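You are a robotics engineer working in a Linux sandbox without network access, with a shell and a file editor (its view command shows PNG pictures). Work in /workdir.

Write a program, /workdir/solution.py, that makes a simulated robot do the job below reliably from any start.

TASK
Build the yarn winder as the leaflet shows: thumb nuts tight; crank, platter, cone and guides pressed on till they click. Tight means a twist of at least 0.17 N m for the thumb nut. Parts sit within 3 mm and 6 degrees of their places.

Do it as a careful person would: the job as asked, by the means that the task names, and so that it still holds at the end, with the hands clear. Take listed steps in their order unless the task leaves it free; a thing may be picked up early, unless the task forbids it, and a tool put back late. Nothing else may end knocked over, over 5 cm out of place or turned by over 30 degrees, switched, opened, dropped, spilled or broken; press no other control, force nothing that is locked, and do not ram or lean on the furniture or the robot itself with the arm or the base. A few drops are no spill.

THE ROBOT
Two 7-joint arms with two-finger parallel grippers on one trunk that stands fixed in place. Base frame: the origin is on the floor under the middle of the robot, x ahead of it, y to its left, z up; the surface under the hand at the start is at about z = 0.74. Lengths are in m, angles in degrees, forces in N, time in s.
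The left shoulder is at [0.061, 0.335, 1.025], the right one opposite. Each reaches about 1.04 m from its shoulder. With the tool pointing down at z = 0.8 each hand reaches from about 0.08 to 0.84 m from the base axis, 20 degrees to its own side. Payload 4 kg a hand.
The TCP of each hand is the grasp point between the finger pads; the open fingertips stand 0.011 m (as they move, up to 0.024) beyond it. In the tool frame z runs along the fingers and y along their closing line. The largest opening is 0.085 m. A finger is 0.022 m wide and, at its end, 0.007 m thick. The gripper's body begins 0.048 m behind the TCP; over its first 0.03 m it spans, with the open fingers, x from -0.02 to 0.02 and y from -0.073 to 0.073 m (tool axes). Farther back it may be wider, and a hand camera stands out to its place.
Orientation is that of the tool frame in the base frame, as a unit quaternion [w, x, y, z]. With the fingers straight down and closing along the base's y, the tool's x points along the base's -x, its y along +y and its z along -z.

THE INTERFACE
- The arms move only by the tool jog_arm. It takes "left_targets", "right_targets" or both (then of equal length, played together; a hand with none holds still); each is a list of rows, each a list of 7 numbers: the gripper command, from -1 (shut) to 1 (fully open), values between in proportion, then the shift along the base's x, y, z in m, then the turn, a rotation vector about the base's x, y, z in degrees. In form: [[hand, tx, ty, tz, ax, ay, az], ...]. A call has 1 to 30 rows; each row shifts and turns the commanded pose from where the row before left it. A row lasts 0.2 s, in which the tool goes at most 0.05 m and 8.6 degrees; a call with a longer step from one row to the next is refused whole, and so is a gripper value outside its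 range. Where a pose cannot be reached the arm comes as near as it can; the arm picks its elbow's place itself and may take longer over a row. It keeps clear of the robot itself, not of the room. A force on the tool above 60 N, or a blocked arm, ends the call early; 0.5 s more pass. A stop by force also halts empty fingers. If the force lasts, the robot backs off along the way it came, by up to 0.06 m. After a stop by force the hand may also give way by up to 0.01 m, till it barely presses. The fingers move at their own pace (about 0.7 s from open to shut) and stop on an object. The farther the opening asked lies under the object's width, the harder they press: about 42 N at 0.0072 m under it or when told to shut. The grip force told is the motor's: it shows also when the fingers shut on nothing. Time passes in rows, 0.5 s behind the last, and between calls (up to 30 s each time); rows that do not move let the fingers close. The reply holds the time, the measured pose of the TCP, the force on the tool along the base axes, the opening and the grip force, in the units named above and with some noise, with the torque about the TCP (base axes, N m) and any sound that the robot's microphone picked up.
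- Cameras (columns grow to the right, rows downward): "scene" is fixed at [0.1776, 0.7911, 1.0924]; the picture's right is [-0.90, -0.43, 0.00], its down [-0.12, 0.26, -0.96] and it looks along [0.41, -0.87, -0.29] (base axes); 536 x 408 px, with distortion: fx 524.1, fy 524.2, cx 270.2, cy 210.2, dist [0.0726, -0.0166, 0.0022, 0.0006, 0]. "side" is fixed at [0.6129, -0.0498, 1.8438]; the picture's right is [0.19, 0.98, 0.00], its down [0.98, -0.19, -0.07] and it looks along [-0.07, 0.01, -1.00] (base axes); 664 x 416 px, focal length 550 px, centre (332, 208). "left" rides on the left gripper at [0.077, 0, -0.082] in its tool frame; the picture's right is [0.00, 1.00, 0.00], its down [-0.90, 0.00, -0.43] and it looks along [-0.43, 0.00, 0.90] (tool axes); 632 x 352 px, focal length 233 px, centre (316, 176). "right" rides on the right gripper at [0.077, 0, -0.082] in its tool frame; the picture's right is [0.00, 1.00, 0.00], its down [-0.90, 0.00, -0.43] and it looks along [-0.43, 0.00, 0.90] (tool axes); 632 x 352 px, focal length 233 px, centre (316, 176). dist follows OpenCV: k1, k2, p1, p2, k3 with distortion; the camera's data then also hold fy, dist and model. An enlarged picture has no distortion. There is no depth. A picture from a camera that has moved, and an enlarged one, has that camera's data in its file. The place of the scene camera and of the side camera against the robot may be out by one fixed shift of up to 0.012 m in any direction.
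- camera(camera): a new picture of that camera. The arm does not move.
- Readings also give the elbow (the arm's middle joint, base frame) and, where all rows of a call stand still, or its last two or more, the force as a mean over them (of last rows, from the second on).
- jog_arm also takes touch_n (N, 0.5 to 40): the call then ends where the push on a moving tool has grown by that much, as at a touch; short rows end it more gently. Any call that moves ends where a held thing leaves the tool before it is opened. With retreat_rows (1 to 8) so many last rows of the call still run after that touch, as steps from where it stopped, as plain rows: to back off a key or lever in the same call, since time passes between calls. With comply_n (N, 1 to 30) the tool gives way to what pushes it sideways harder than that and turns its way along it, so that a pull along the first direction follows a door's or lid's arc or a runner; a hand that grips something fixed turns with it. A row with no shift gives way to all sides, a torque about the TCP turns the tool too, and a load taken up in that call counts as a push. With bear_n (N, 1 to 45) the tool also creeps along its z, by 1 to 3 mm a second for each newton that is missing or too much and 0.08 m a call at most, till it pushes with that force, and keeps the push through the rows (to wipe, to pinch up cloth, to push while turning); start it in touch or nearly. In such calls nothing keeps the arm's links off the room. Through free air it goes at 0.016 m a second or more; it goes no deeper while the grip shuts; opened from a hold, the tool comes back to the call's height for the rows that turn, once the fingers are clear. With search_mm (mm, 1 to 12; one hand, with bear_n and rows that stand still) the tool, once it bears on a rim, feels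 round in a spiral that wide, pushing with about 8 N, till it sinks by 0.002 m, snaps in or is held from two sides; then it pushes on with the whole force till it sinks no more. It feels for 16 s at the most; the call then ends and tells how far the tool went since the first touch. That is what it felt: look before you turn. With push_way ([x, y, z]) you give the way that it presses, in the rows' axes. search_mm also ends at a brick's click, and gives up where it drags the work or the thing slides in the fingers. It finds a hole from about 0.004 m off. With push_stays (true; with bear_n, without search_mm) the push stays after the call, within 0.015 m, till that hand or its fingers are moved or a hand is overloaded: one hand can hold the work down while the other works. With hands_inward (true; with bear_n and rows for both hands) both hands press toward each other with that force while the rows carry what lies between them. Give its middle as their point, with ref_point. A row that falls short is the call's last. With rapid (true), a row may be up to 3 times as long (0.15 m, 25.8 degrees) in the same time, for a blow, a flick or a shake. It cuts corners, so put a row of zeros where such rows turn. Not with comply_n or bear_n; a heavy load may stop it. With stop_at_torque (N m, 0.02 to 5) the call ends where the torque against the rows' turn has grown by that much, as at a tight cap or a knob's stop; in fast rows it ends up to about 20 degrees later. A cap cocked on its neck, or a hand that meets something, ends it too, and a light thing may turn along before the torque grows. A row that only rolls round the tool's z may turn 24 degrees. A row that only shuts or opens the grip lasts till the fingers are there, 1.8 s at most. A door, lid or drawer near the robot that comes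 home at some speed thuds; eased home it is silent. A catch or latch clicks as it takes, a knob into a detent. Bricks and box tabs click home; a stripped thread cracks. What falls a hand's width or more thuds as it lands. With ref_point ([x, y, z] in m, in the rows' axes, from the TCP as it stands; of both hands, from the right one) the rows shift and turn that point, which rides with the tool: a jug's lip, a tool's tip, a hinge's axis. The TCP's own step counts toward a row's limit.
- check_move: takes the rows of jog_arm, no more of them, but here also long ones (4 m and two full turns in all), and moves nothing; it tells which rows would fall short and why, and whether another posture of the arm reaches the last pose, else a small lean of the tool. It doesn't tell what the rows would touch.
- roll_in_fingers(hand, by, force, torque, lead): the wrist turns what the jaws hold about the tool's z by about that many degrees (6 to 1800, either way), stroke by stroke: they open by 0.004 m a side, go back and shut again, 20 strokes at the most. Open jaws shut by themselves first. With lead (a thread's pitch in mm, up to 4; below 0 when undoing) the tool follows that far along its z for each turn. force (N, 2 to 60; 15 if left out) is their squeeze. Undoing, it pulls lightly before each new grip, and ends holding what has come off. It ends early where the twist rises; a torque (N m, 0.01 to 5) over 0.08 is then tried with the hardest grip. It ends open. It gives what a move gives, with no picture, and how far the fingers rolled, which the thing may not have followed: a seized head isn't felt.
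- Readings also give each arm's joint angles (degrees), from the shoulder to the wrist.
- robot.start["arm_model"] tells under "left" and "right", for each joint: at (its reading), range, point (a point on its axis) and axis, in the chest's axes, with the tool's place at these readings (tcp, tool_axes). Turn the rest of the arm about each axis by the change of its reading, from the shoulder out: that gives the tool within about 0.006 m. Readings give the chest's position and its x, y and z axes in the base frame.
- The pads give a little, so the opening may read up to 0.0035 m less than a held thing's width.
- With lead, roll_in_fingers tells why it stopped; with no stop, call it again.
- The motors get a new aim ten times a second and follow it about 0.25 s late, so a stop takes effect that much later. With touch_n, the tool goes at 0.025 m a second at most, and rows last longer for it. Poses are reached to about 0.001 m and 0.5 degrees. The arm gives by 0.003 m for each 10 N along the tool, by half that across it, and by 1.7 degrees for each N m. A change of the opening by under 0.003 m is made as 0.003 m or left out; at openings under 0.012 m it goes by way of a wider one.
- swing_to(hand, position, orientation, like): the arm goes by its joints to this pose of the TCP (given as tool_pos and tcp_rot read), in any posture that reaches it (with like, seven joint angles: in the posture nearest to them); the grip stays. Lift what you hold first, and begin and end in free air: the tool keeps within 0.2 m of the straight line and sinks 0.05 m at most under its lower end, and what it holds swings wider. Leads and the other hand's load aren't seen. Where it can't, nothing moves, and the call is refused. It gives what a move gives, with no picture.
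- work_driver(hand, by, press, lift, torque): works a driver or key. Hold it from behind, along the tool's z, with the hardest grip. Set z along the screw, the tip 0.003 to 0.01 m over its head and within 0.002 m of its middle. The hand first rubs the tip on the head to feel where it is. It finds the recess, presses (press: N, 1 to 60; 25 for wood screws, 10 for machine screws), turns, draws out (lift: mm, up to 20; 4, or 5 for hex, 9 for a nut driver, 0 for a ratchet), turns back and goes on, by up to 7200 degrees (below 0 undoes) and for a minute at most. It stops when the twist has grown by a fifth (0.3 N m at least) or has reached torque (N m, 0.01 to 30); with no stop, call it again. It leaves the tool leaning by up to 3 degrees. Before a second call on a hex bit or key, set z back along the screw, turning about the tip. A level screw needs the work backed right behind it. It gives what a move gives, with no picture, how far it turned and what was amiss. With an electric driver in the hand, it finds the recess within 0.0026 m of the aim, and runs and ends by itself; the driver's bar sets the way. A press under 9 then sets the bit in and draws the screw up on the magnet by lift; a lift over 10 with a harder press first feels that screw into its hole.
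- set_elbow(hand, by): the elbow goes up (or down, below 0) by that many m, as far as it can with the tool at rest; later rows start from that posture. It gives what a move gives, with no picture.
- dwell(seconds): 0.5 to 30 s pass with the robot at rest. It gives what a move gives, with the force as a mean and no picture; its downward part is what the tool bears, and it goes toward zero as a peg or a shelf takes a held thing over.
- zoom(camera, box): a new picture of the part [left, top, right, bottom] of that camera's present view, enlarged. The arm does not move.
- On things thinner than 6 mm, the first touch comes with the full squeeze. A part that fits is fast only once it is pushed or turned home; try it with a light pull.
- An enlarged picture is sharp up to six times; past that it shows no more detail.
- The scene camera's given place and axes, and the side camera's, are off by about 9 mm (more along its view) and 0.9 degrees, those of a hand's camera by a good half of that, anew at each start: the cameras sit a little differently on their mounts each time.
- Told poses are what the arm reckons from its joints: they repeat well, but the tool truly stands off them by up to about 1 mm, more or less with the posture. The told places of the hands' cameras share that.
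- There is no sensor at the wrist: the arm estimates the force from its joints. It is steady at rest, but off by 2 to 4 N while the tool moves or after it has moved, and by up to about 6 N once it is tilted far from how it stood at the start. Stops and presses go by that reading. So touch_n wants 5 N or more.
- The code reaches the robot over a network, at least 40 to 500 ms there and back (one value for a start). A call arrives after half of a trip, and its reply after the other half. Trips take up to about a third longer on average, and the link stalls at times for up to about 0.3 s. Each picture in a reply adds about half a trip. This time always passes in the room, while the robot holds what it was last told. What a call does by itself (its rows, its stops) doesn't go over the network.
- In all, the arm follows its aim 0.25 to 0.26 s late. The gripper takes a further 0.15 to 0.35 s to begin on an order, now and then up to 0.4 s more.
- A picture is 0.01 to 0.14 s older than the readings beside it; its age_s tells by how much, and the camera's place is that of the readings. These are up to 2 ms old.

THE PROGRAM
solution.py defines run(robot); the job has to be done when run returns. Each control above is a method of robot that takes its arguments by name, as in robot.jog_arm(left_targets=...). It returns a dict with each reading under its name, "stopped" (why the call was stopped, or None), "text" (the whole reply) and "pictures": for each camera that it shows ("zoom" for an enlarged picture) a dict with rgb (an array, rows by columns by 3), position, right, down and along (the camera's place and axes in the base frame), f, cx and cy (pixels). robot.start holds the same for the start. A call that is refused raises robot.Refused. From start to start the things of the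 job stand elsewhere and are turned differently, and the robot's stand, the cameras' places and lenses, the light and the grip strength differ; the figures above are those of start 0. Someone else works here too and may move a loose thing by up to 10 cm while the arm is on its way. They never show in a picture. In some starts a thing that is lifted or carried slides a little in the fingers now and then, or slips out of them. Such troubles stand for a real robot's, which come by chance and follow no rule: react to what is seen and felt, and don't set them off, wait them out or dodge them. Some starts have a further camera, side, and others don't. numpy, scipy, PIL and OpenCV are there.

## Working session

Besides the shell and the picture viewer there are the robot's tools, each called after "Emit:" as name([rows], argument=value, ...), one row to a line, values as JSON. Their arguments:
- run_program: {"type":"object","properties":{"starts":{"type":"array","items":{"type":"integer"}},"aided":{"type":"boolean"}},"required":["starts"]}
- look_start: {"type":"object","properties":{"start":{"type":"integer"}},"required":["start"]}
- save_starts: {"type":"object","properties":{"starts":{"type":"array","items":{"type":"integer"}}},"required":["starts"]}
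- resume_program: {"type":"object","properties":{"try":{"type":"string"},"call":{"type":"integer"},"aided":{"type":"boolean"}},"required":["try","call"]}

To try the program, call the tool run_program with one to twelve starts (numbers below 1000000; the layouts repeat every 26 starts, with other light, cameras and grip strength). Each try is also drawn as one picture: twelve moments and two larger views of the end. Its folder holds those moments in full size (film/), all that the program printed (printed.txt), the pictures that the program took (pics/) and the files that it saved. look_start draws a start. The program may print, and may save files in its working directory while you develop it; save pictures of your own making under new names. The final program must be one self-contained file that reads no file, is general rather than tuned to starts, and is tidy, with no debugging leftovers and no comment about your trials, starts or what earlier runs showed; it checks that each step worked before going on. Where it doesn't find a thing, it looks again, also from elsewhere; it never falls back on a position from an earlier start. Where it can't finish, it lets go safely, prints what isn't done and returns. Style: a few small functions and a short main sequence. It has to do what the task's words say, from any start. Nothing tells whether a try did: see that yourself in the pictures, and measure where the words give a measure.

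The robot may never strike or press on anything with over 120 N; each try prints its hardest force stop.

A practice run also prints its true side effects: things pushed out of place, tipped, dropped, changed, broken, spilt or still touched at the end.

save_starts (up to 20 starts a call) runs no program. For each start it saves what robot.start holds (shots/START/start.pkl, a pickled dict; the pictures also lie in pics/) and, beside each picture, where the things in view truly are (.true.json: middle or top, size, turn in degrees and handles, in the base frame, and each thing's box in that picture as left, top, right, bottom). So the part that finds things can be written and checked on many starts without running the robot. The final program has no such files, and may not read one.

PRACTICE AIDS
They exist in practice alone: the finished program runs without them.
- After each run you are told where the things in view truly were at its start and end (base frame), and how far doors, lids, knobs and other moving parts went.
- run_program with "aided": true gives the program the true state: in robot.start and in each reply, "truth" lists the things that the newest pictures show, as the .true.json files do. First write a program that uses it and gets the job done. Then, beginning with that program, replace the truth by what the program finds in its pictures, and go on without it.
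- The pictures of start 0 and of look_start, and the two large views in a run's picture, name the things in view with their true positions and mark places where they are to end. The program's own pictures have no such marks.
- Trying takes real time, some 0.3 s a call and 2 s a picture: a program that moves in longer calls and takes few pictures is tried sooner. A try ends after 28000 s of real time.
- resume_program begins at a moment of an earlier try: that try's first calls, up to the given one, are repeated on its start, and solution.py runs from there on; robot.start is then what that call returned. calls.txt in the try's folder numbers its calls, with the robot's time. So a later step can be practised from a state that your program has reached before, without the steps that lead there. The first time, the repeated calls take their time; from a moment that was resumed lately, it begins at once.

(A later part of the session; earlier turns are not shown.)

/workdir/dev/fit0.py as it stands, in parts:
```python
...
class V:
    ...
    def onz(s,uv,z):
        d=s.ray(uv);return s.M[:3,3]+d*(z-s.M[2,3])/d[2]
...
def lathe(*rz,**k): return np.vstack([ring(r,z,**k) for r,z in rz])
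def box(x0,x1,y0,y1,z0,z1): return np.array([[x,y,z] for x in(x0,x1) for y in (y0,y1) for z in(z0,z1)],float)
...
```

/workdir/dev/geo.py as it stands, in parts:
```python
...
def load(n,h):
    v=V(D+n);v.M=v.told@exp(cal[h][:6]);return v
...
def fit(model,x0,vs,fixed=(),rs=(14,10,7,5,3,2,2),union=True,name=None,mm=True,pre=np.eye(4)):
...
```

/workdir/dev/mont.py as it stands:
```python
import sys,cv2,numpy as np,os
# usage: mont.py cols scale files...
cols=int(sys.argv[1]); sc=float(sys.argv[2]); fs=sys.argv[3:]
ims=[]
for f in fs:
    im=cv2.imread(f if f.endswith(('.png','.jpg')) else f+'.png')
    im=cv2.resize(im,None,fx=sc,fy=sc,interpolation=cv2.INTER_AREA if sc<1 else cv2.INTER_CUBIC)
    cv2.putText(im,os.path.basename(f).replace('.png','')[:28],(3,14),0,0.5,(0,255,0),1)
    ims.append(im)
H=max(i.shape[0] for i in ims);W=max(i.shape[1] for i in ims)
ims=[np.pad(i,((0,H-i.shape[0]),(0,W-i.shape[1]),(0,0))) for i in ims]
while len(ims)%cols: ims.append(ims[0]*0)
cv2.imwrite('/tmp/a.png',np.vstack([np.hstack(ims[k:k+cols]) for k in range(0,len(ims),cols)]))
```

View /tmp/a.png

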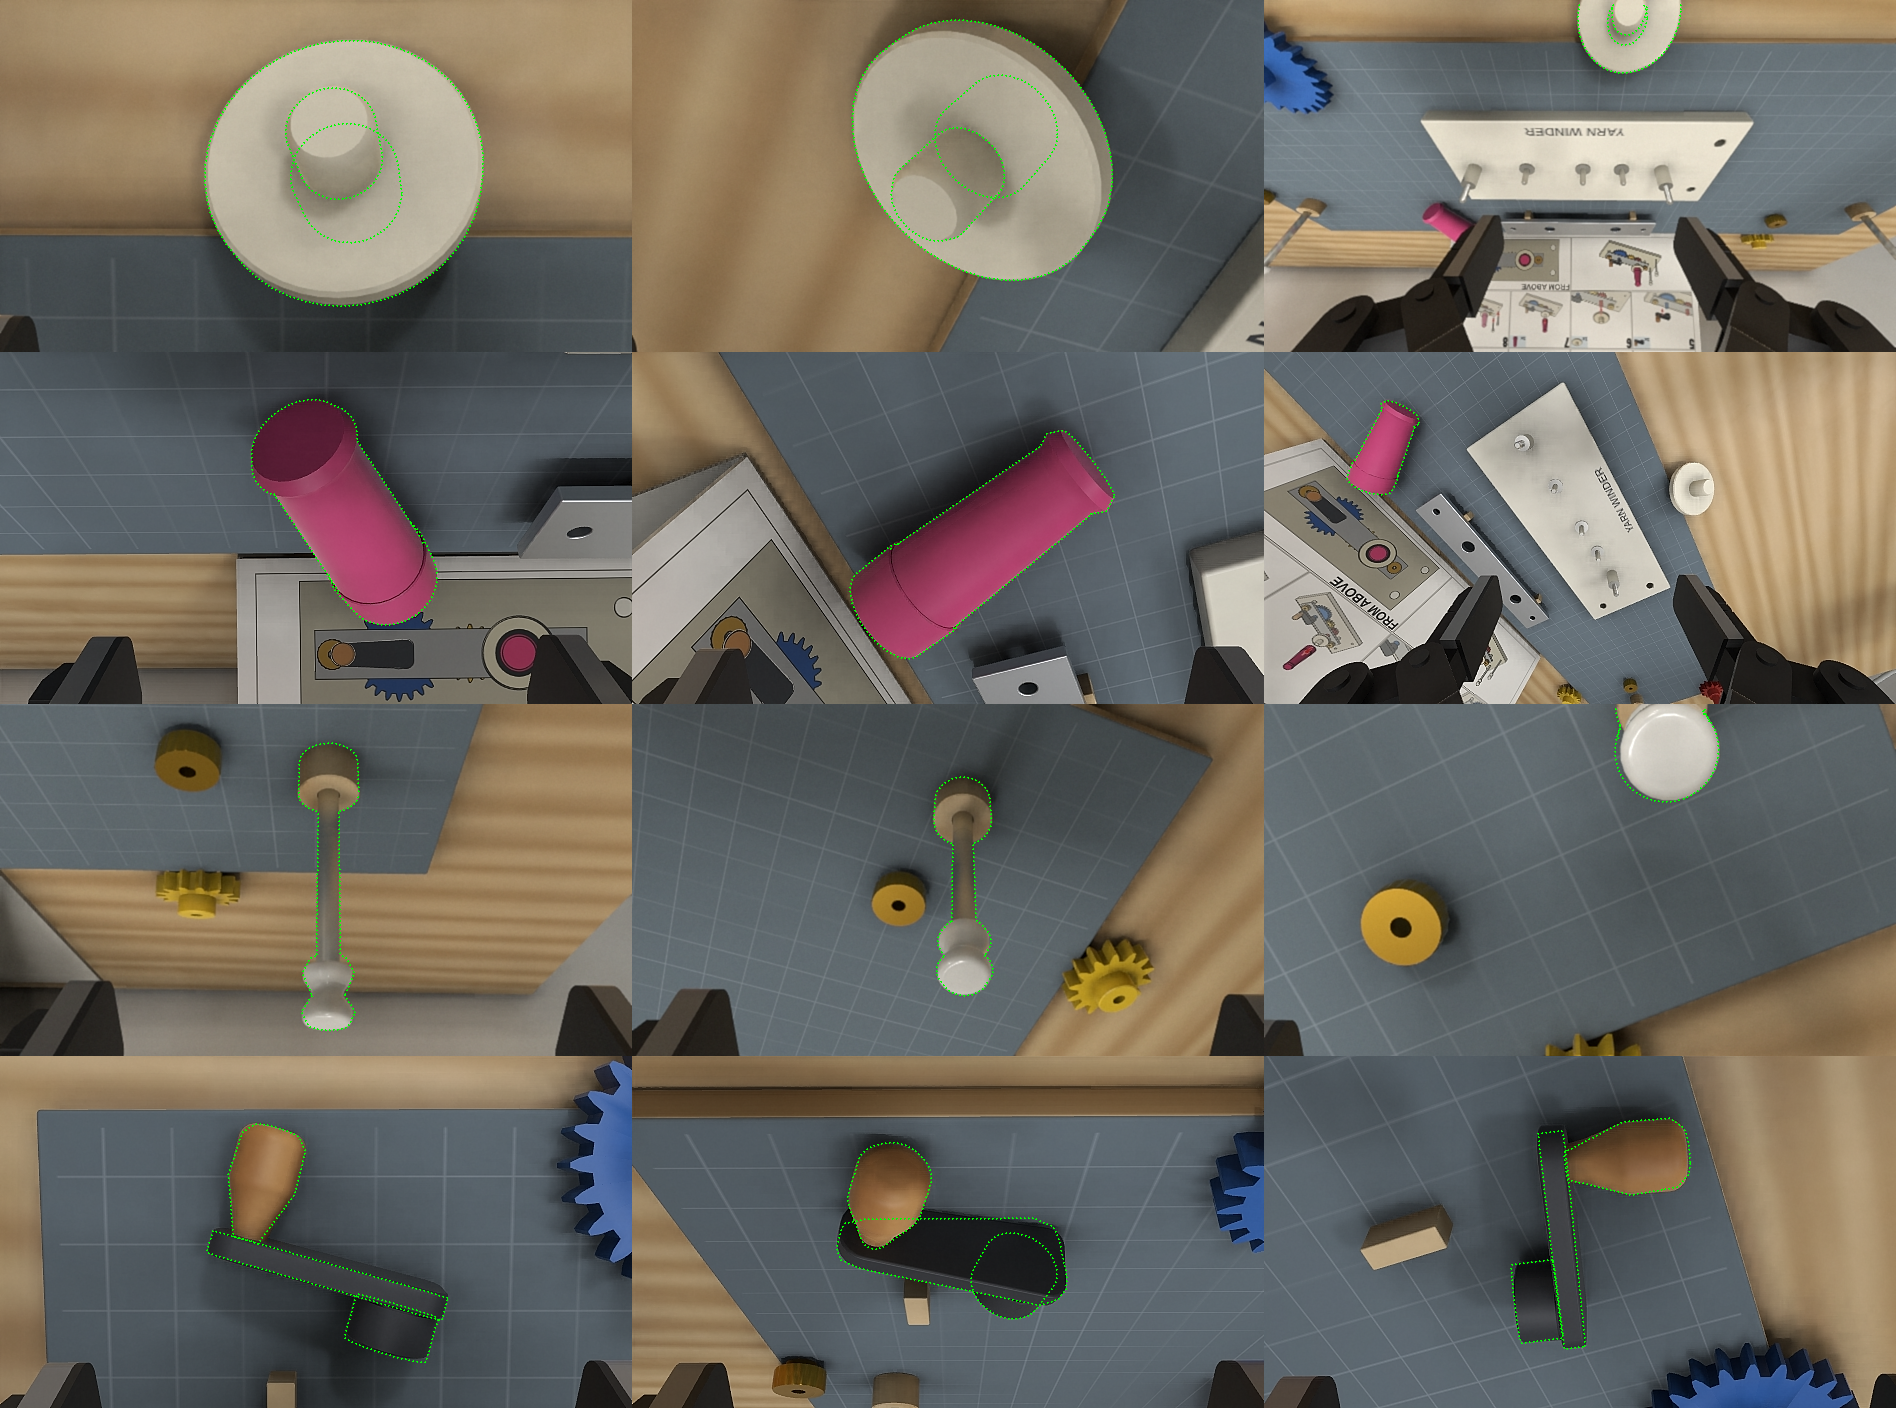

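```bash
cd /workdir/dev; cat > geo3.py <<'E'
from geo import *
ims=[]
vs=[load(n,'left') for n in ('pinsA0','pinsA1','pinsB0','pinsB1','holes0','platter1')]
print(vs[1].onz([116,95],0.767),vs[1].onz([283,97],0.767),vs[3].onz([335,97],0.767),vs[1].onz([460,174],0.789),vs[3].onz([96,169],0.789),vs[4].onz([333,54],0.7645),vs[4].onz([330,265],0.7645))
def m(y1,y2,y3,y4,y5,rw,hw,rp,hp,rs,hs,top):
    o=[]
    for y in (y1,y2,y3): o+=[lathe((rw,0),(rw,hw),y=y),lathe((rp,hw),(rp,hp-1.5),(rp-1.2,hp),y=y)]
    for y in (y4,y5): o+=[lathe((rs,0),(rs,hs),y=y),lathe((3,hs),(3,top-1.5),(1.8,top),y=y)]
    return o
x,i=fit(m,[587.6,-40.4,764.2,0,0,0,-48,9,48,-103,87,8,2,3,20,7,24,44],vs,name='pins',fixed=(1,2,3,4),rs=(8,6,5,4,3,2,2));ims+=i
vs=[load(n,'left') for n in ('holes0','cal_left0','cal_left2','cal_left3','platter1')]+[load(f'cal_right{i}','right') for i in (0,2,7)]
x,i=fit(lambda x1,y,r:[lathe((r,0),x=x1,y=y),lathe((r,0),x=-x1,y=y)],[587.6,-40.4,764.5,0,0,0,38,122,5],vs,name='holes',fixed=(1,3,4,5),rs=(5,4,3,3,2,2,2));ims+=i[:1]
vs=[load(n,'left') for n in ('cal_left0','cal_left2','cal_left3','cal_left7','platter1')]+[load(f'cal_right{i}','right') for i in (0,2,7,8)]
x,i=fit(lambda y1,y2,y3,y4,r,R,w,l:[lathe((r,0),y=y1),lathe((R,0),y=y2),lathe((R,0),y=y3),lathe((r,0),y=y4),box(-w,w,-l,l,0,0)],[723,-48,768,0,0,0,-95,-40,56,95,4,8,20,110],vs,name='plate',fixed=(3,4),rs=(4,3,3,3,2,2,2),union=False);ims+=i[-2:]
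cv2.imwrite('/tmp/a.png',np.vstack([np.hstack(ims[k:k+3]) for k in range(0,len(ims),3)]))
E
python3 geo3.py
```

```text
[ 0.58575136 -0.04251553  0.767     ] [ 0.5861289  -0.00330613  0.767     ] [ 0.58675514 -0.10081322  0.767     ] [0.58345272 0.03619561 0.789     ] [ 0.58248889 -0.1531365   0.789     ] [0.55139972 0.081653   0.7645    ] [0.62325205 0.08103185 0.7645    ]
pins [588.71, -40.4, 764.2, 0.0, 0.0, 0.22, -52.38, 5.89, 45.36, -102.62, 86.55, 5.79, 2.76, 2.71, 19.79, 6.41, 25.2, 44.52] med 0.67
holes [587.32, -40.4, 765.04, 0.0, 0.0, 0.0, 35.85, 121.82, 4.58] med 0.45
plate [723.28, -49.06, 766.13, 0.0, 0.0, -0.39, -96.17, -42.32, 55.24, 96.12, 3.42, 7.55, 20.19, 110.01] med 0.44
```

View /tmp/a.png

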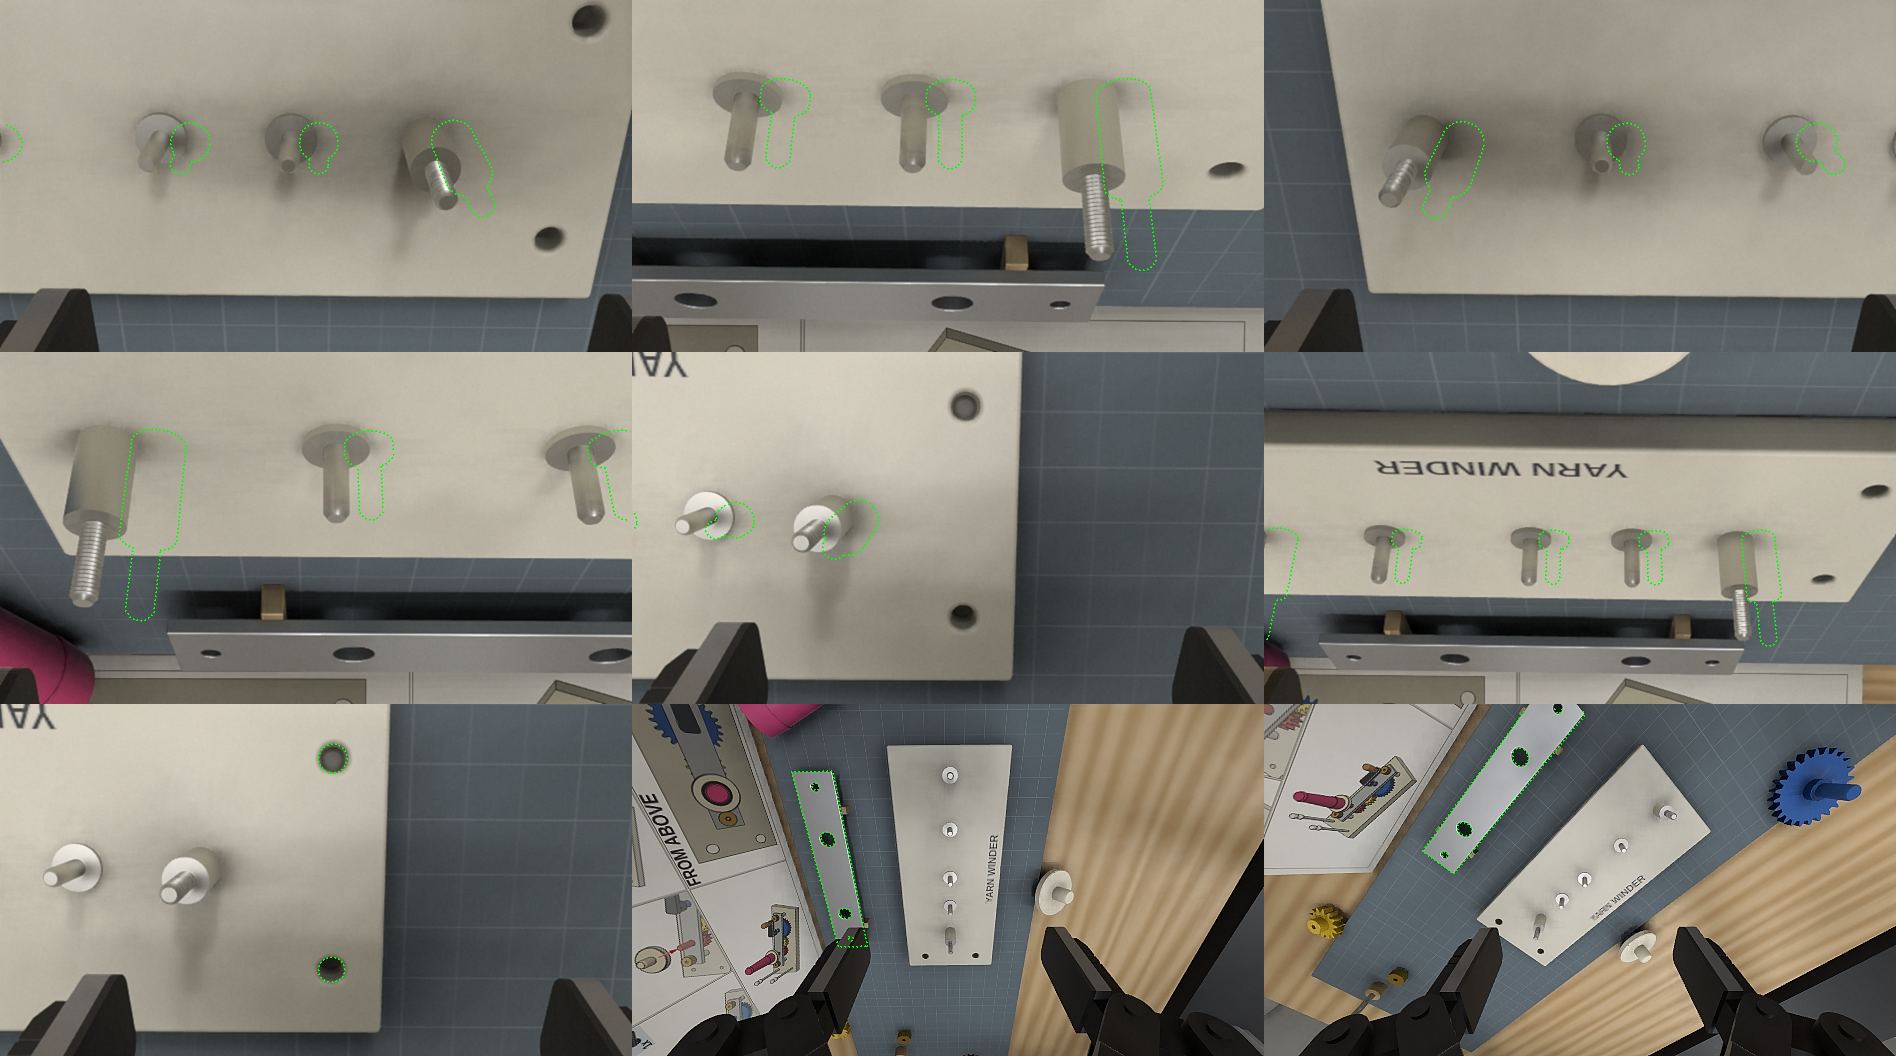

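```bash
cd /workdir/dev; sed -i 's/0,0,0,-48,9,48,-103,87,8,2,3,20,7,24,44\]/0,0,0,-60,-2,37.5,-114,77,8,2,3,20,7,22,42]/' geo3.py; python3 geo3.py; python3 - <<'E'
import cv2
im=cv2.imread('/tmp/a.png');cv2.imwrite('/tmp/a.png',im[:704,:1264])
E
sed -n '1,400p' /tmp/all.txt | grep -c .
```

```text
[ 0.58575136 -0.04251553  0.767     ] [ 0.5861289  -0.00330613  0.767     ] [ 0.58675514 -0.10081322  0.767     ] [0.58345272 0.03619561 0.789     ] [ 0.58248889 -0.1531365   0.789     ] [0.55139972 0.081653   0.7645    ] [0.62325205 0.08103185 0.7645    ]
pins [587.61, -40.4, 764.2, 0.0, 0.0, -0.06, -60.35, -2.8, 36.78, -114.43, 77.61, 7.72, 2.99, 3.0, 21.29, 6.98, 23.44, 42.21] med 0.6
holes [587.32, -40.4, 765.04, 0.0, 0.0, 0.0, 35.85, 121.82, 4.58] med 0.45
plate [723.28, -49.06, 766.13, 0.0, 0.0, -0.39, -96.17, -42.32, 55.24, 96.12, 3.42, 7.55, 20.19, 110.01] med 0.44
391
```

View /tmp/a.png

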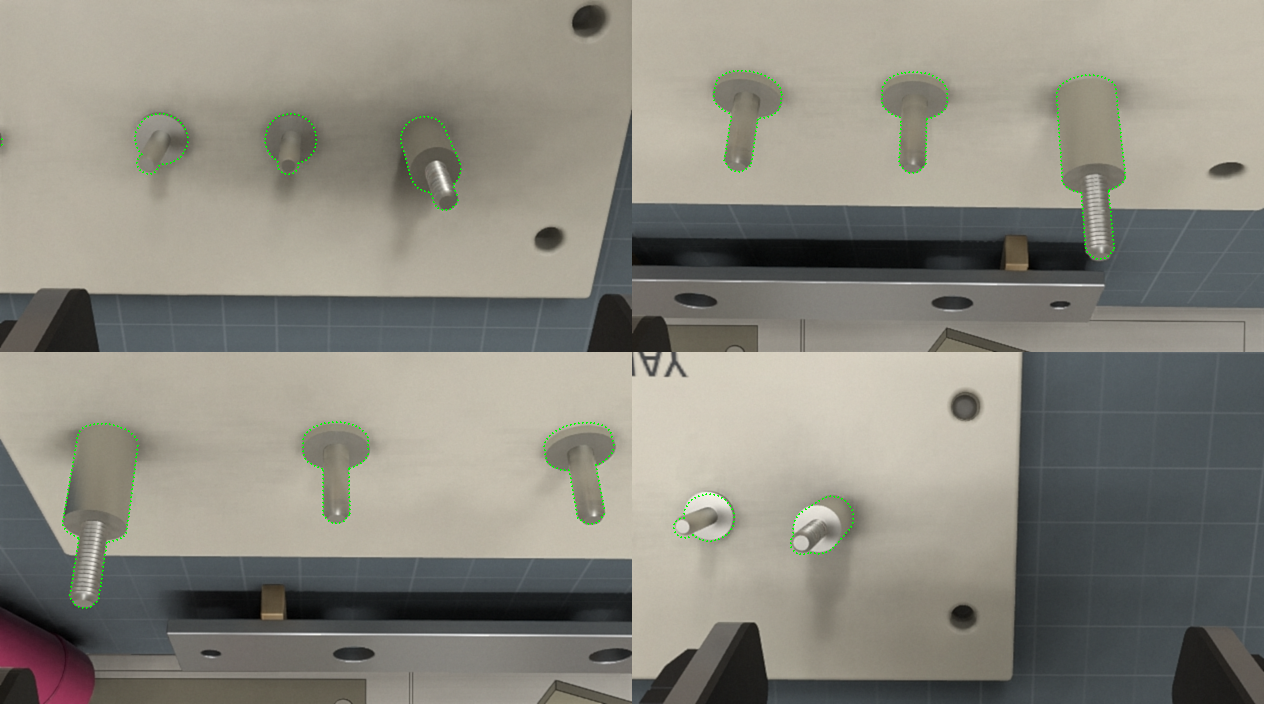

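```bash
cd /workdir/dev; cat > col.py <<'E'
import pickle,json,numpy as np,cv2,collections
np.set_printoptions(precision=2,suppress=True,linewidth=200)
def proj(p,P):
    d=np.array(P)-p['position'];z=d@p['along'];return d@p['right']/z*p['f']+p['cx'],d@p['down']/z*p['f']+p['cy']
S=collections.defaultdict(list);tiles=[]
for i in range(26):
    s=pickle.load(open(f'../shots/{i}/start.pkl','rb'))
    for h in ('left','right'):
        p=s['pictures'][h];im=p['rgb'].astype(float)
        th=json.load(open(f'../shots/{i}/pics/000_{h}.true.json'))['things']
        b=[t for t in json.load(open(f'../shots/{i}/pics/000_side.true.json'))['things'] if t['name']=='yarn winder board'][0]['centre']
        def samp(Ps):
            o=[]
            for P in Ps:
                u,v=proj(p,P)
                if 2<u<629 and 2<v<210:o.append(im[int(v),int(u)])
            return np.median(o,0) if len(o)>5 else None
        bd=samp([[b[0]+x,b[1]+y,0.75] for x in np.linspace(-.13,.13,12) for y in np.r_[np.linspace(-.4,-.16,12),np.linspace(.16,.4,12)]])
        if bd is None: continue
        S['board raw'].append(bd)
        ref=np.array([95,110,120.])
        def add(n,c):
            if c is not None:S[n].append(c/bd*ref)
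        add('base',samp([[b[0]-0.035+x,b[1]+y,0.766] for x in (-.025,.03) for y in np.linspace(-.12,.1,12)]))
        add('wood',samp([[b[0]-0.19+x,b[1]+y,0.74] for x in np.linspace(-.03,.02,6) for y in np.linspace(-.4,.4,22)]))
        for t in th:
            if t['name'] in('large gear','small gear','idler gear','thumb nut','platter','winding cone','pink tray'):
                l,tp,r,bt=t['box']
                if bt>210 or tp<1 or l<1 or r>630: continue
                cx,cy=(l+r)//2,(tp+bt)//2;w=max(2,(r-l)//4);hh=max(2,(bt-tp)//4)
                add(t['name'],np.median(im[cy-hh:cy+hh+1,cx-w:cx+w+1].reshape(-1,3),0))
for k,v in S.items():
    v=np.array(v);hsv=cv2.cvtColor((v[None]/255).astype(np.float32),cv2.COLOR_RGB2HSV)[0]
    if k=='small gear':hsv[:,0]=(hsv[:,0]+180)%360-180
    print(k,len(v),'rgb',np.median(v,0),'H',np.percentile(hsv[:,0],[0,10,50,90,100]),'S',np.percentile(hsv[:,1],[0,10,50,90,100]),'V',np.percentile(hsv[:,2]*255,[0,50,100]))
E
python3 col.py
python3 - <<'E'
import pickle,numpy as np,cv2
ims=[]
for i in range(1,26,2):
    s=pickle.load(open(f'/workdir/shots/{i}/start.pkl','rb'))
    ims.append(s['pictures']['left' if i%4==1 else 'right']['rgb'][...,::-1])
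cv2.imwrite('/tmp/a.png',np.vstack([np.hstack(ims[k:k+3]) for k in range(0,12,3)]))
E
```

```text
Traceback (most recent call last):
  File "/workdir/dev/col.py", line 28, in <module>
    l,tp,r,bt=t['box']
              ~^^^^^^^
KeyError: 'box'
```

View /tmp/a.png

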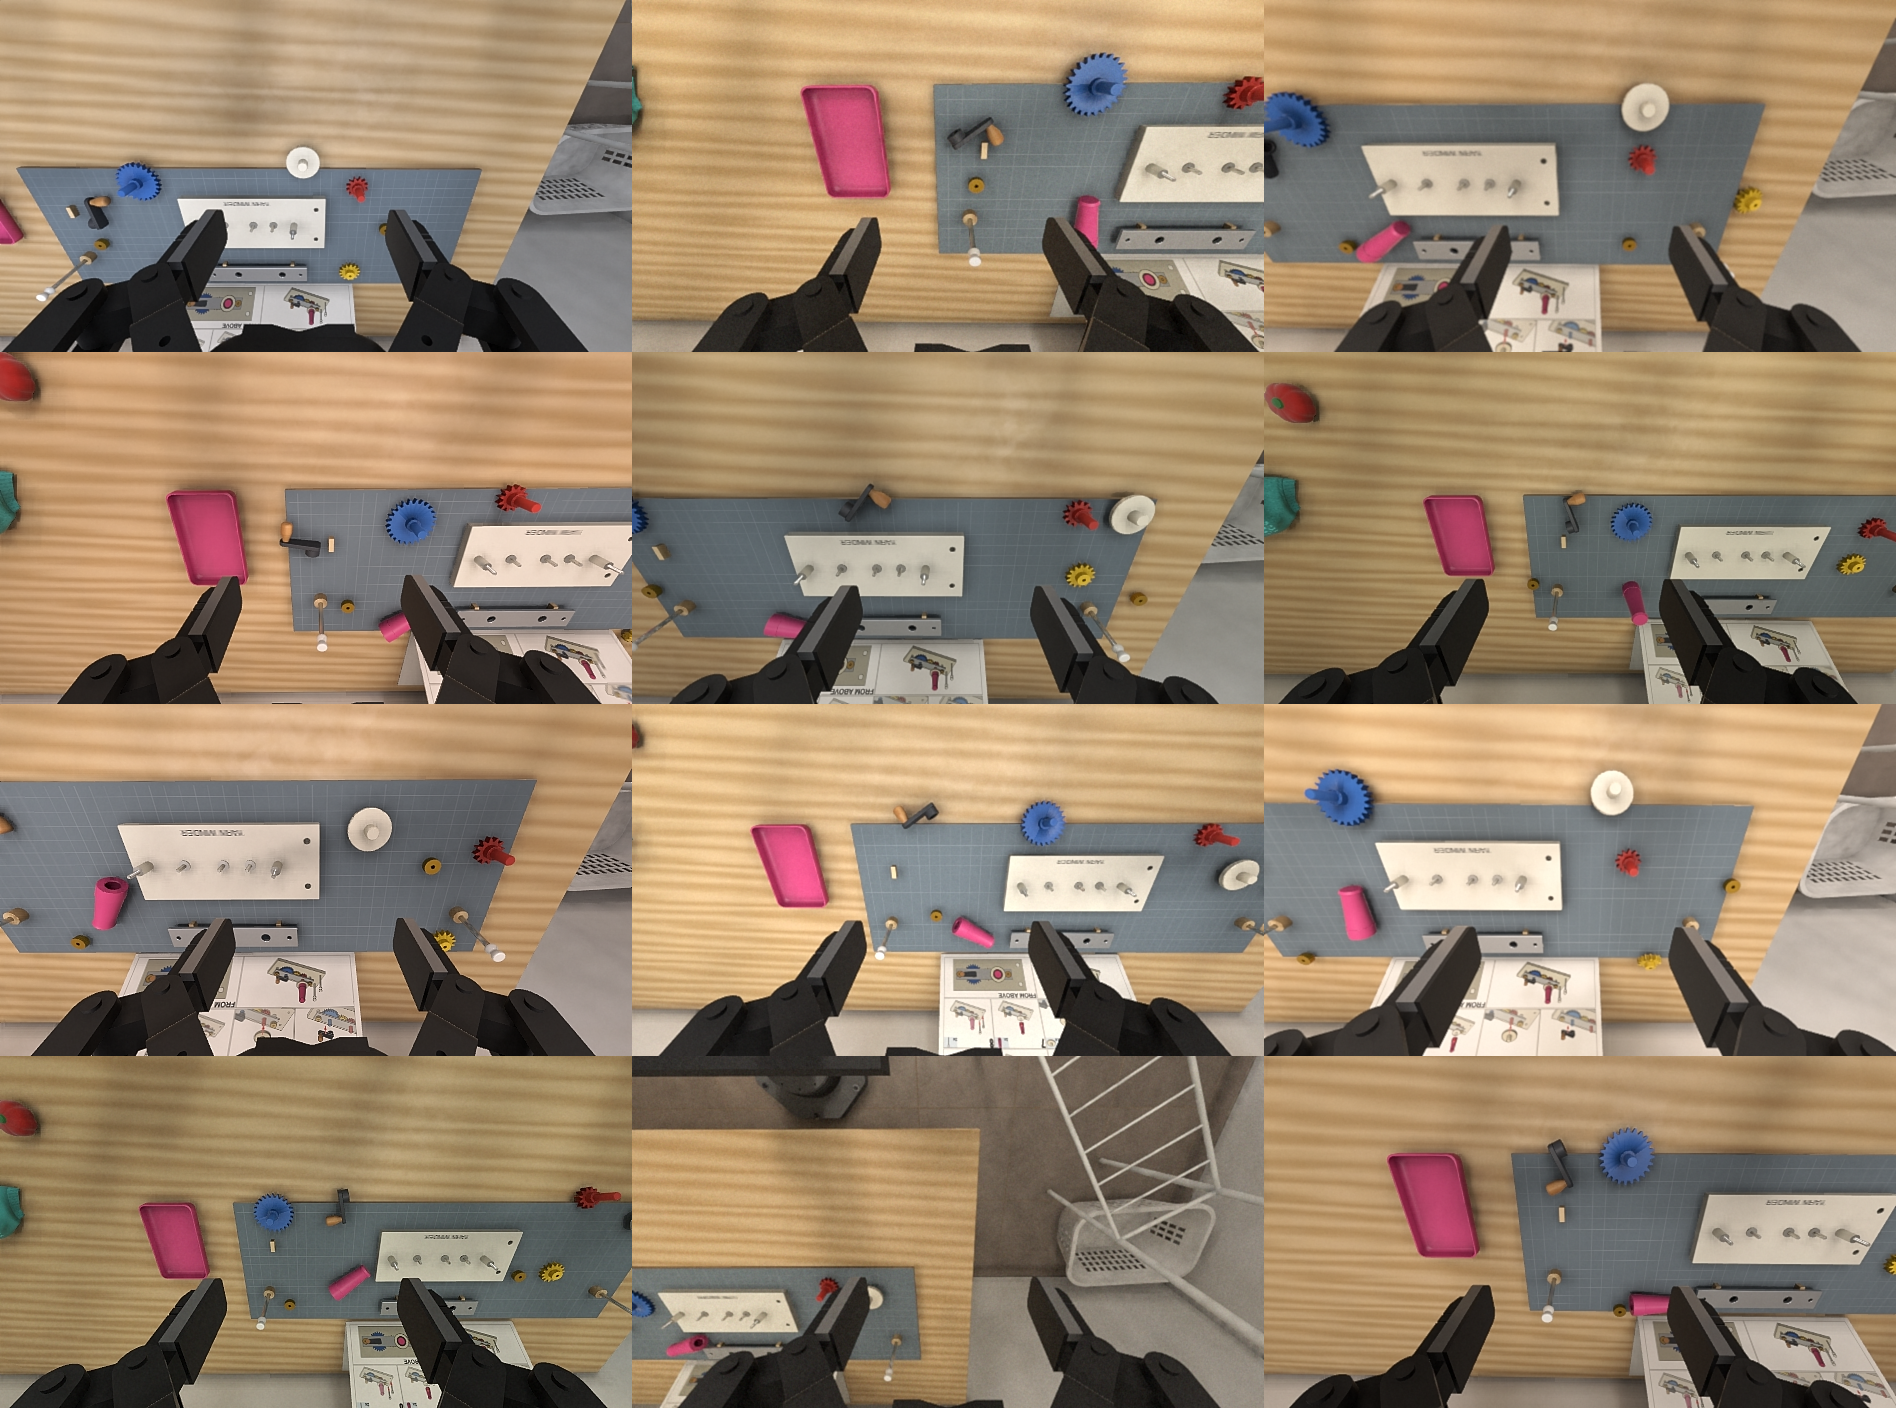

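```bash
cd /workdir/dev; sed -i "s/if t\['name'\] in(/if 'box' in t and t['name'] in(/" col.py; python3 col.py
cat > kin.py <<'E'
import numpy as np,pickle,glob
from scipy.spatial.transform import Rotation as Rot
np.set_printoptions(precision=3,suppress=True,linewidth=200)
s=pickle.load(open('/workdir/shots/0/start.pkl','rb'))
def fk(h,q):
    m=s['arm_model'][h];M=np.eye(4);pts=[]
    for a,p,q0,qi in zip(m['axis'],m['point'],m['at'],q):
        pts.append(M[:3,:3]@p+M[:3,3]+[0,0,1.0247])
        R=Rot.from_rotvec(np.array(a)/np.linalg.norm(a)*np.radians(qi-q0)).as_matrix();X=np.eye(4);X[:3,:3]=R;X[:3,3]=p-R@p;M=M@X
    E=np.eye(4);E[:3,:3]=np.array(m['tool_axes']).T;E[:3,3]=m['tcp'];M=M@E;M[2,3]+=1.0247;return M,np.array(pts)
if __name__=='__main__':
    for h in('left','right'):
        M,p=fk(h,np.zeros(7));print(M);print(p)
    for f in sorted(glob.glob('/workdir/runs/004_start0/cal_*.pkl')):
        st=pickle.load(open(f,'rb'))['state'];h='left' if 'left' in f else 'right'
        print(h,(fk(h,st[h+'_joint angles'])[0][:3,3]-st[h+'_tool_pos'])*1e3)
E
python3 kin.py; python3 - <<'E'
import pickle,numpy as np
for i in range(0,26,3):
    s=pickle.load(open(f'/workdir/shots/{i}/start.pkl','rb'))
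    print([(s['arm_model'][h]['point'][0],s['arm_model'][h]['at']) for h in ('left','right')])
E
```

```text
[[-1.     0.     0.     0.06 ]
 [-0.    -1.    -0.     0.329]
 [ 0.    -0.     1.     2.069]
 [ 0.     0.     0.     1.   ]]
[[0.06  0.33  0.896]
 [0.06  0.335 1.025]
 [0.06  0.342 1.235]
 [0.06  0.335 1.445]
 [0.06  0.329 1.654]
 [0.06  0.329 1.76 ]
 [0.06  0.329 1.927]]
[[-1.     0.     0.     0.06 ]
 [-0.    -1.    -0.    -0.329]
 [ 0.    -0.     1.     2.069]
 [ 0.     0.     0.     1.   ]]
[[ 0.06  -0.33   0.896]
 [ 0.06  -0.335  1.025]
 [ 0.06  -0.342  1.235]
 [ 0.06  -0.335  1.445]
 [ 0.06  -0.329  1.654]
 [ 0.06  -0.329  1.76 ]
 [ 0.06  -0.329  1.927]]
left [ 0.169  0.026 -0.453]
left [-0.641 -0.632 -0.141]
left [-0.141  0.033 -0.482]
left [ 0.655  0.439 -0.488]
left [ 0.275  0.048 -0.393]
left [ 0.37   0.116 -0.646]
left [ 0.371 -0.157  0.099]
left [ 0.226 -0.412 -0.072]
left [0.585 0.191 0.128]
right [-0.473  1.053  0.089]
right [ 0.152 -0.026 -0.256]
right [ 0.202 -0.291 -0.071]
right [0.136 0.439 0.237]
right [-0.298  0.602 -0.464]
right [-0.15  -0.401 -0.44 ]
right [ 0.015  0.032 -0.396]
right [-0.29   0.333 -0.237]
right [-0.285  0.053  0.041]
[([0.06, 0.33, -0.1284], [7.57, 33.34, -29.75, 72.98, 16.2, 77.8, 143.44]), ([0.06, -0.33, -0.1284], [34.98, 20.89, 62.72, 82.85, -18.51, 87.3, -152.97])]
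[([0.06, 0.33, -0.1284], [-7.03, 25.98, -36.22, 80.06, 15.25, 78.81, 150.67]), ([0.06, -0.33, -0.1284], [-35.64, 35.58, -59.14, 84.08, 30.82, 77.79, 154.69])]
[([0.06, 0.33, -0.1284], [13.47, 21.57, -23.79, 83.57, 8.78, 76.66, 142.14]), ([0.06, -0.33, -0.1284], [-27.09, 29.69, -61.64, 85.72, 26.31, 80.13, 144.12])]
[([0.06, 0.33, -0.1284], [-20.5, 30.29, -54.24, 86.72, 24.98, 75.83, 143.8]), ([0.06, -0.33, -0.1284], [-11.6, 29.77, -48.04, 78.32, 21.97, 81.36, 144.26])]
[([0.06, 0.33, -0.1284], [41.01, 20.26, -4.59, 88.64, 1.71, 71.09, 134.01]), ([0.06, -0.33, -0.1284], [27.34, 25.08, 52.1, 93.27, -20.61, 71.86, -151.31])]
[([0.06, 0.33, -0.1284], [10.98, 35.69, -30.19, 68.03, 17.3, 80.57, 140.83]), ([0.06, -0.33, -0.1284], [-42.87, 31.23, -80.86, 84.13, 30.79, 90.11, 143.69])]
[([0.06, 0.33, -0.1284], [24.09, 17.89, -24.98, 84.37, 7.53, 79.5, 130.53]), ([0.06, -0.33, -0.1284], [37.89, 28.07, 61.53, 93.39, -25.52, 73.91, -151.96])]
[([0.06, 0.33, -0.1284], [-39.71, 5.14, 3.44, 94.23, -0.3, 80.61, -136.78]), ([0.06, -0.33, -0.1284], [-28.44, 17.43, -64.52, 86.18, 15.68, 86.14, 143.89])]
[([0.06, 0.33, -0.1284], [7.17, 21.1, -30.77, 84.45, 10.88, 77.42, 141.35]), ([0.06, -0.33, -0.1284], [-40.84, 28.9, -77.08, 81.4, 28.09, 91.33, 146.3])]Traceback (most recent call last):
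  File "/workdir/dev/col.py", line 11, in <module>
    b=[t for t in json.load(open(f'../shots/{i}/pics/000_side.true.json'))['things'] if t['name']=='yarn winder board'][0]['centre']
      ~~~~~~~~~~~~~~~~~~~~~~~~~~~~~~~~~~~~~~~~~~~~~~~~~~~~~~~~~~~~~~~~~~~~~~~~~~~~~~~~~~~~~~~~~~~~~~~~~~~~~~~~~~~~~~~~~^^^
IndexError: list index out of range
```

```bash
cd /workdir/dev; cat > tr.py <<'E'
import json,glob
def truth(i):
    L={}
    for f in glob.glob(f'/workdir/shots/{i%26}/pics/*.true.json'):
        for t in json.load(open(f))['things']: L[(t['name'],tuple(t['centre']))]=t
    return list(L.values())
def base(i):
    for t in truth(i):
        if t['name']=='winder base': return t['centre']
        if t['name']=='yarn winder board': return [t['centre'][0]-0.035,t['centre'][1],0.779]
E
sed -i "s/^        b=\[t for.*/        import tr;b=tr.base(i);b=[b[0]+0.035,b[1]]/" col.py; python3 col.py
```

```text
Traceback (most recent call last):
  File "/workdir/dev/col.py", line 11, in <module>
    import tr;b=tr.base(i);b=[b[0]+0.035,b[1]]
                              ~^^^
TypeError: 'NoneType' object is not subscriptable
```

```bash
cd /workdir/dev; cat >> tr.py <<'E'
    t=[t for t in truth(i) if t['name']=='gear plate'][0]['centre'];return [t[0]-0.135,t[1]+0.008,0.779]
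E
python3 col.py
```

```text
board raw 50 rgb [101.5  109.5  114.25] H [ 90.   159.75 200.   216.11 228.  ] S [0.01 0.05 0.09 0.19 0.21] V [ 90.   114.25 143.  ]
base 44 rgb [202.27 207.59 197.11] H [ 57.5   71.19  97.49 128.8  142.87] S [0.02 0.03 0.05 0.06 0.09] V [180.04 207.59 218.27]
wood 50 rgb [174.25 156.27 120.98] H [35.04 37.96 39.52 42.08 44.58] S [0.26 0.29 0.31 0.33 0.37] V [154.75 174.25 193.67]
small gear 30 rgb [116.69  41.21  37.08] H [1.59 2.58 3.41 4.65 5.46] S [0.58 0.64 0.69 0.71 0.74] V [ 94.26 116.69 133.4 ]
platter 27 rgb [184.36 189.4  176.69] H [ 51.01  65.54  80.86 101.19 108.46] S [0.04 0.05 0.07 0.09 0.1 ] V [150.86 189.4  220.  ]
large gear 39 rgb [ 47.    81.94 141.9 ] H [215.74 216.7  217.77 219.22 220.46] S [0.54 0.59 0.67 0.7  0.71] V [122.03 141.9  158.53]
thumb nut 16 rgb [134.4  108.14  38.53] H [41.63 42.43 44.14 44.92 45.44] S [0.69 0.7  0.71 0.73 0.74] V [107.43 134.4  143.32]
pink tray 8 rgb [174.69  71.52 115.9 ] H [333.21 333.77 334.69 335.5  335.8 ] S [0.57 0.58 0.6  0.61 0.61] V [161.95 174.69 188.04]
idler gear 4 rgb [171.14 150.56  47.39] H [49.69 49.79 50.05 50.21 50.27] S [0.7  0.71 0.72 0.74 0.75] V [156.63 171.14 186.24]
```

```bash
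cd /workdir; python3 dev/mont.py 4 0.72 $(for i in 9 10 12 13 14 17 18 19 20 22 23 25; do echo shots/$i/pics/000_side.png; done) $(for i in 4 5 10 18; do echo shots/$i/pics/000_scene.png; done)
```

```text
(no output)
```

View /tmp/a.png

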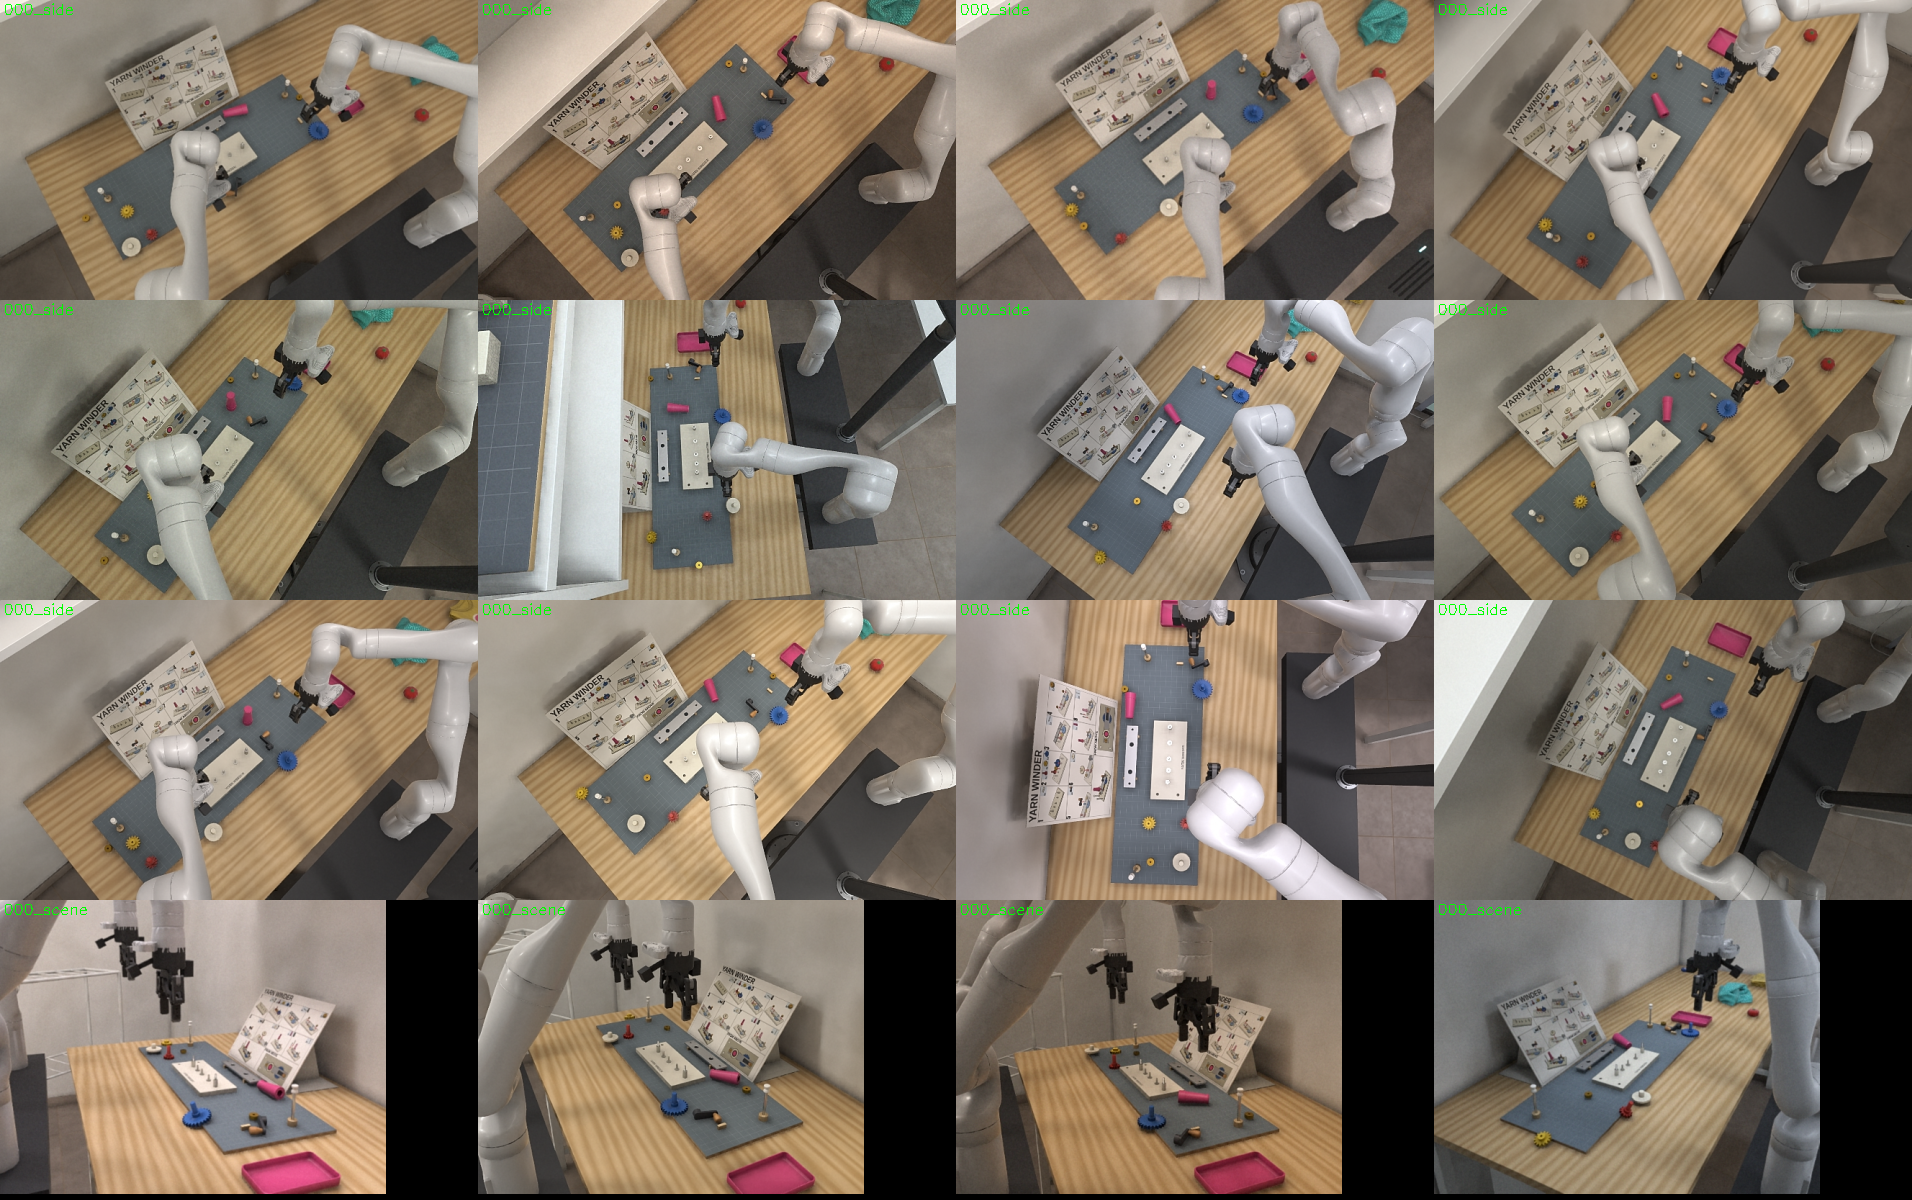

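```bash
mkdir -p /workdir/src; cd /workdir/src; cat > 10_geometry.py <<'E'
"""Builds the yarn winder in the order of its leaflet.

The hand cameras are calibrated on the winder's base. Each part is then found by its colour, located by
fitting its outline, picked up, measured again in the fingers and set on its seat. A part that lies badly
is first stood up on a free spot. Poses are 4 x 4 matrices in m; the kit's drawings are in mm.
"""
from dataclasses import dataclass, field
from itertools import product

import cv2
import numpy as np
from numpy.linalg import inv, norm
from scipy.optimize import least_squares
from scipy.spatial import ConvexHull
from scipy.spatial.transform import Rotation

MM = 0.001
UP = np.array([0.0, 0.0, 1.0])


class Setback(Exception):
    """A step did not work out; it can be tried again."""


# ---------------------------------------------------------------- geometry

def frame(shift=(0, 0, 0), turn=(0, 0, 0)):
    """The pose with this origin and this rotation vector (degrees)."""
    pose = np.eye(4)
    pose[:3, :3] = cv2.Rodrigues(np.radians(turn))[0]
    pose[:3, 3] = shift
    return pose


def spin(degrees):
    return frame(turn=(0, 0, degrees))


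def pitch(degrees):
    return frame(turn=(0, degrees, 0))


def nudged(pose, shift=(0, 0, 0), turn=(0, 0, 0)):
    """The pose shifted, and turned about its own origin, in the axes that it is given in."""
    return frame(pose[:3, 3] + shift, turn) @ frame(-pose[:3, 3]) @ pose


def turn_between(start, end):
    return Rotation.from_matrix(end[:3, :3] @ start[:3, :3].T).as_rotvec(degrees=True)


def tilt(pose):
    return np.degrees(np.arccos(np.clip(pose[2, 2], -1, 1)))


def heading(vector):
    return np.degrees(np.arctan2(vector[1], vector[0]))


def wrapped(angle, period=360):
    return (angle + period / 2) % period - period / 2


def apply(pose, points):
    return np.asarray(points) @ pose[:3, :3].T + pose[:3, 3]


def lathe(*profile, x=0, y=0):
    """The corners of a convex body of revolution, from (radius, height) pairs in mm."""
    angles = np.linspace(0, 2 * np.pi, 36, endpoint=False)
    return MM * np.array([(x + r * np.cos(a), y + r * np.sin(a), z) for r, z in profile for a in angles])


def block(xs, ys, zs):
    return MM * np.array(list(product(xs, ys, zs)), float)


def slab(half_outline, zs):
    """The corners of a prism that is symmetric in y, from the (x, y) points of one half in mm."""
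    return MM * np.array([(x, side * y, z) for x, y in half_outline for side in (-1, 1) for z in zs], float)


def faces(solid):
    return np.unique(ConvexHull(solid).equations.round(6), axis=0)


def skin(solid, spacing):
    """Points spread over the surface of a convex solid."""
    points = []
    for corners in solid[ConvexHull(solid).simplices]:
        n = int(np.ptp(corners, axis=0).max() / spacing * 1.5) + 1
        points += [np.array([i, j, n - i - j]) @ corners / n for i in range(n + 1) for j in range(n + 1 - i)]
    points = np.array(points)
    kept = np.unique(np.round(points / spacing), axis=0, return_index=True)[1]
    return np.vstack([points[kept], solid[::1 + len(solid) // 20]])

E
```

```text
(no output)
```

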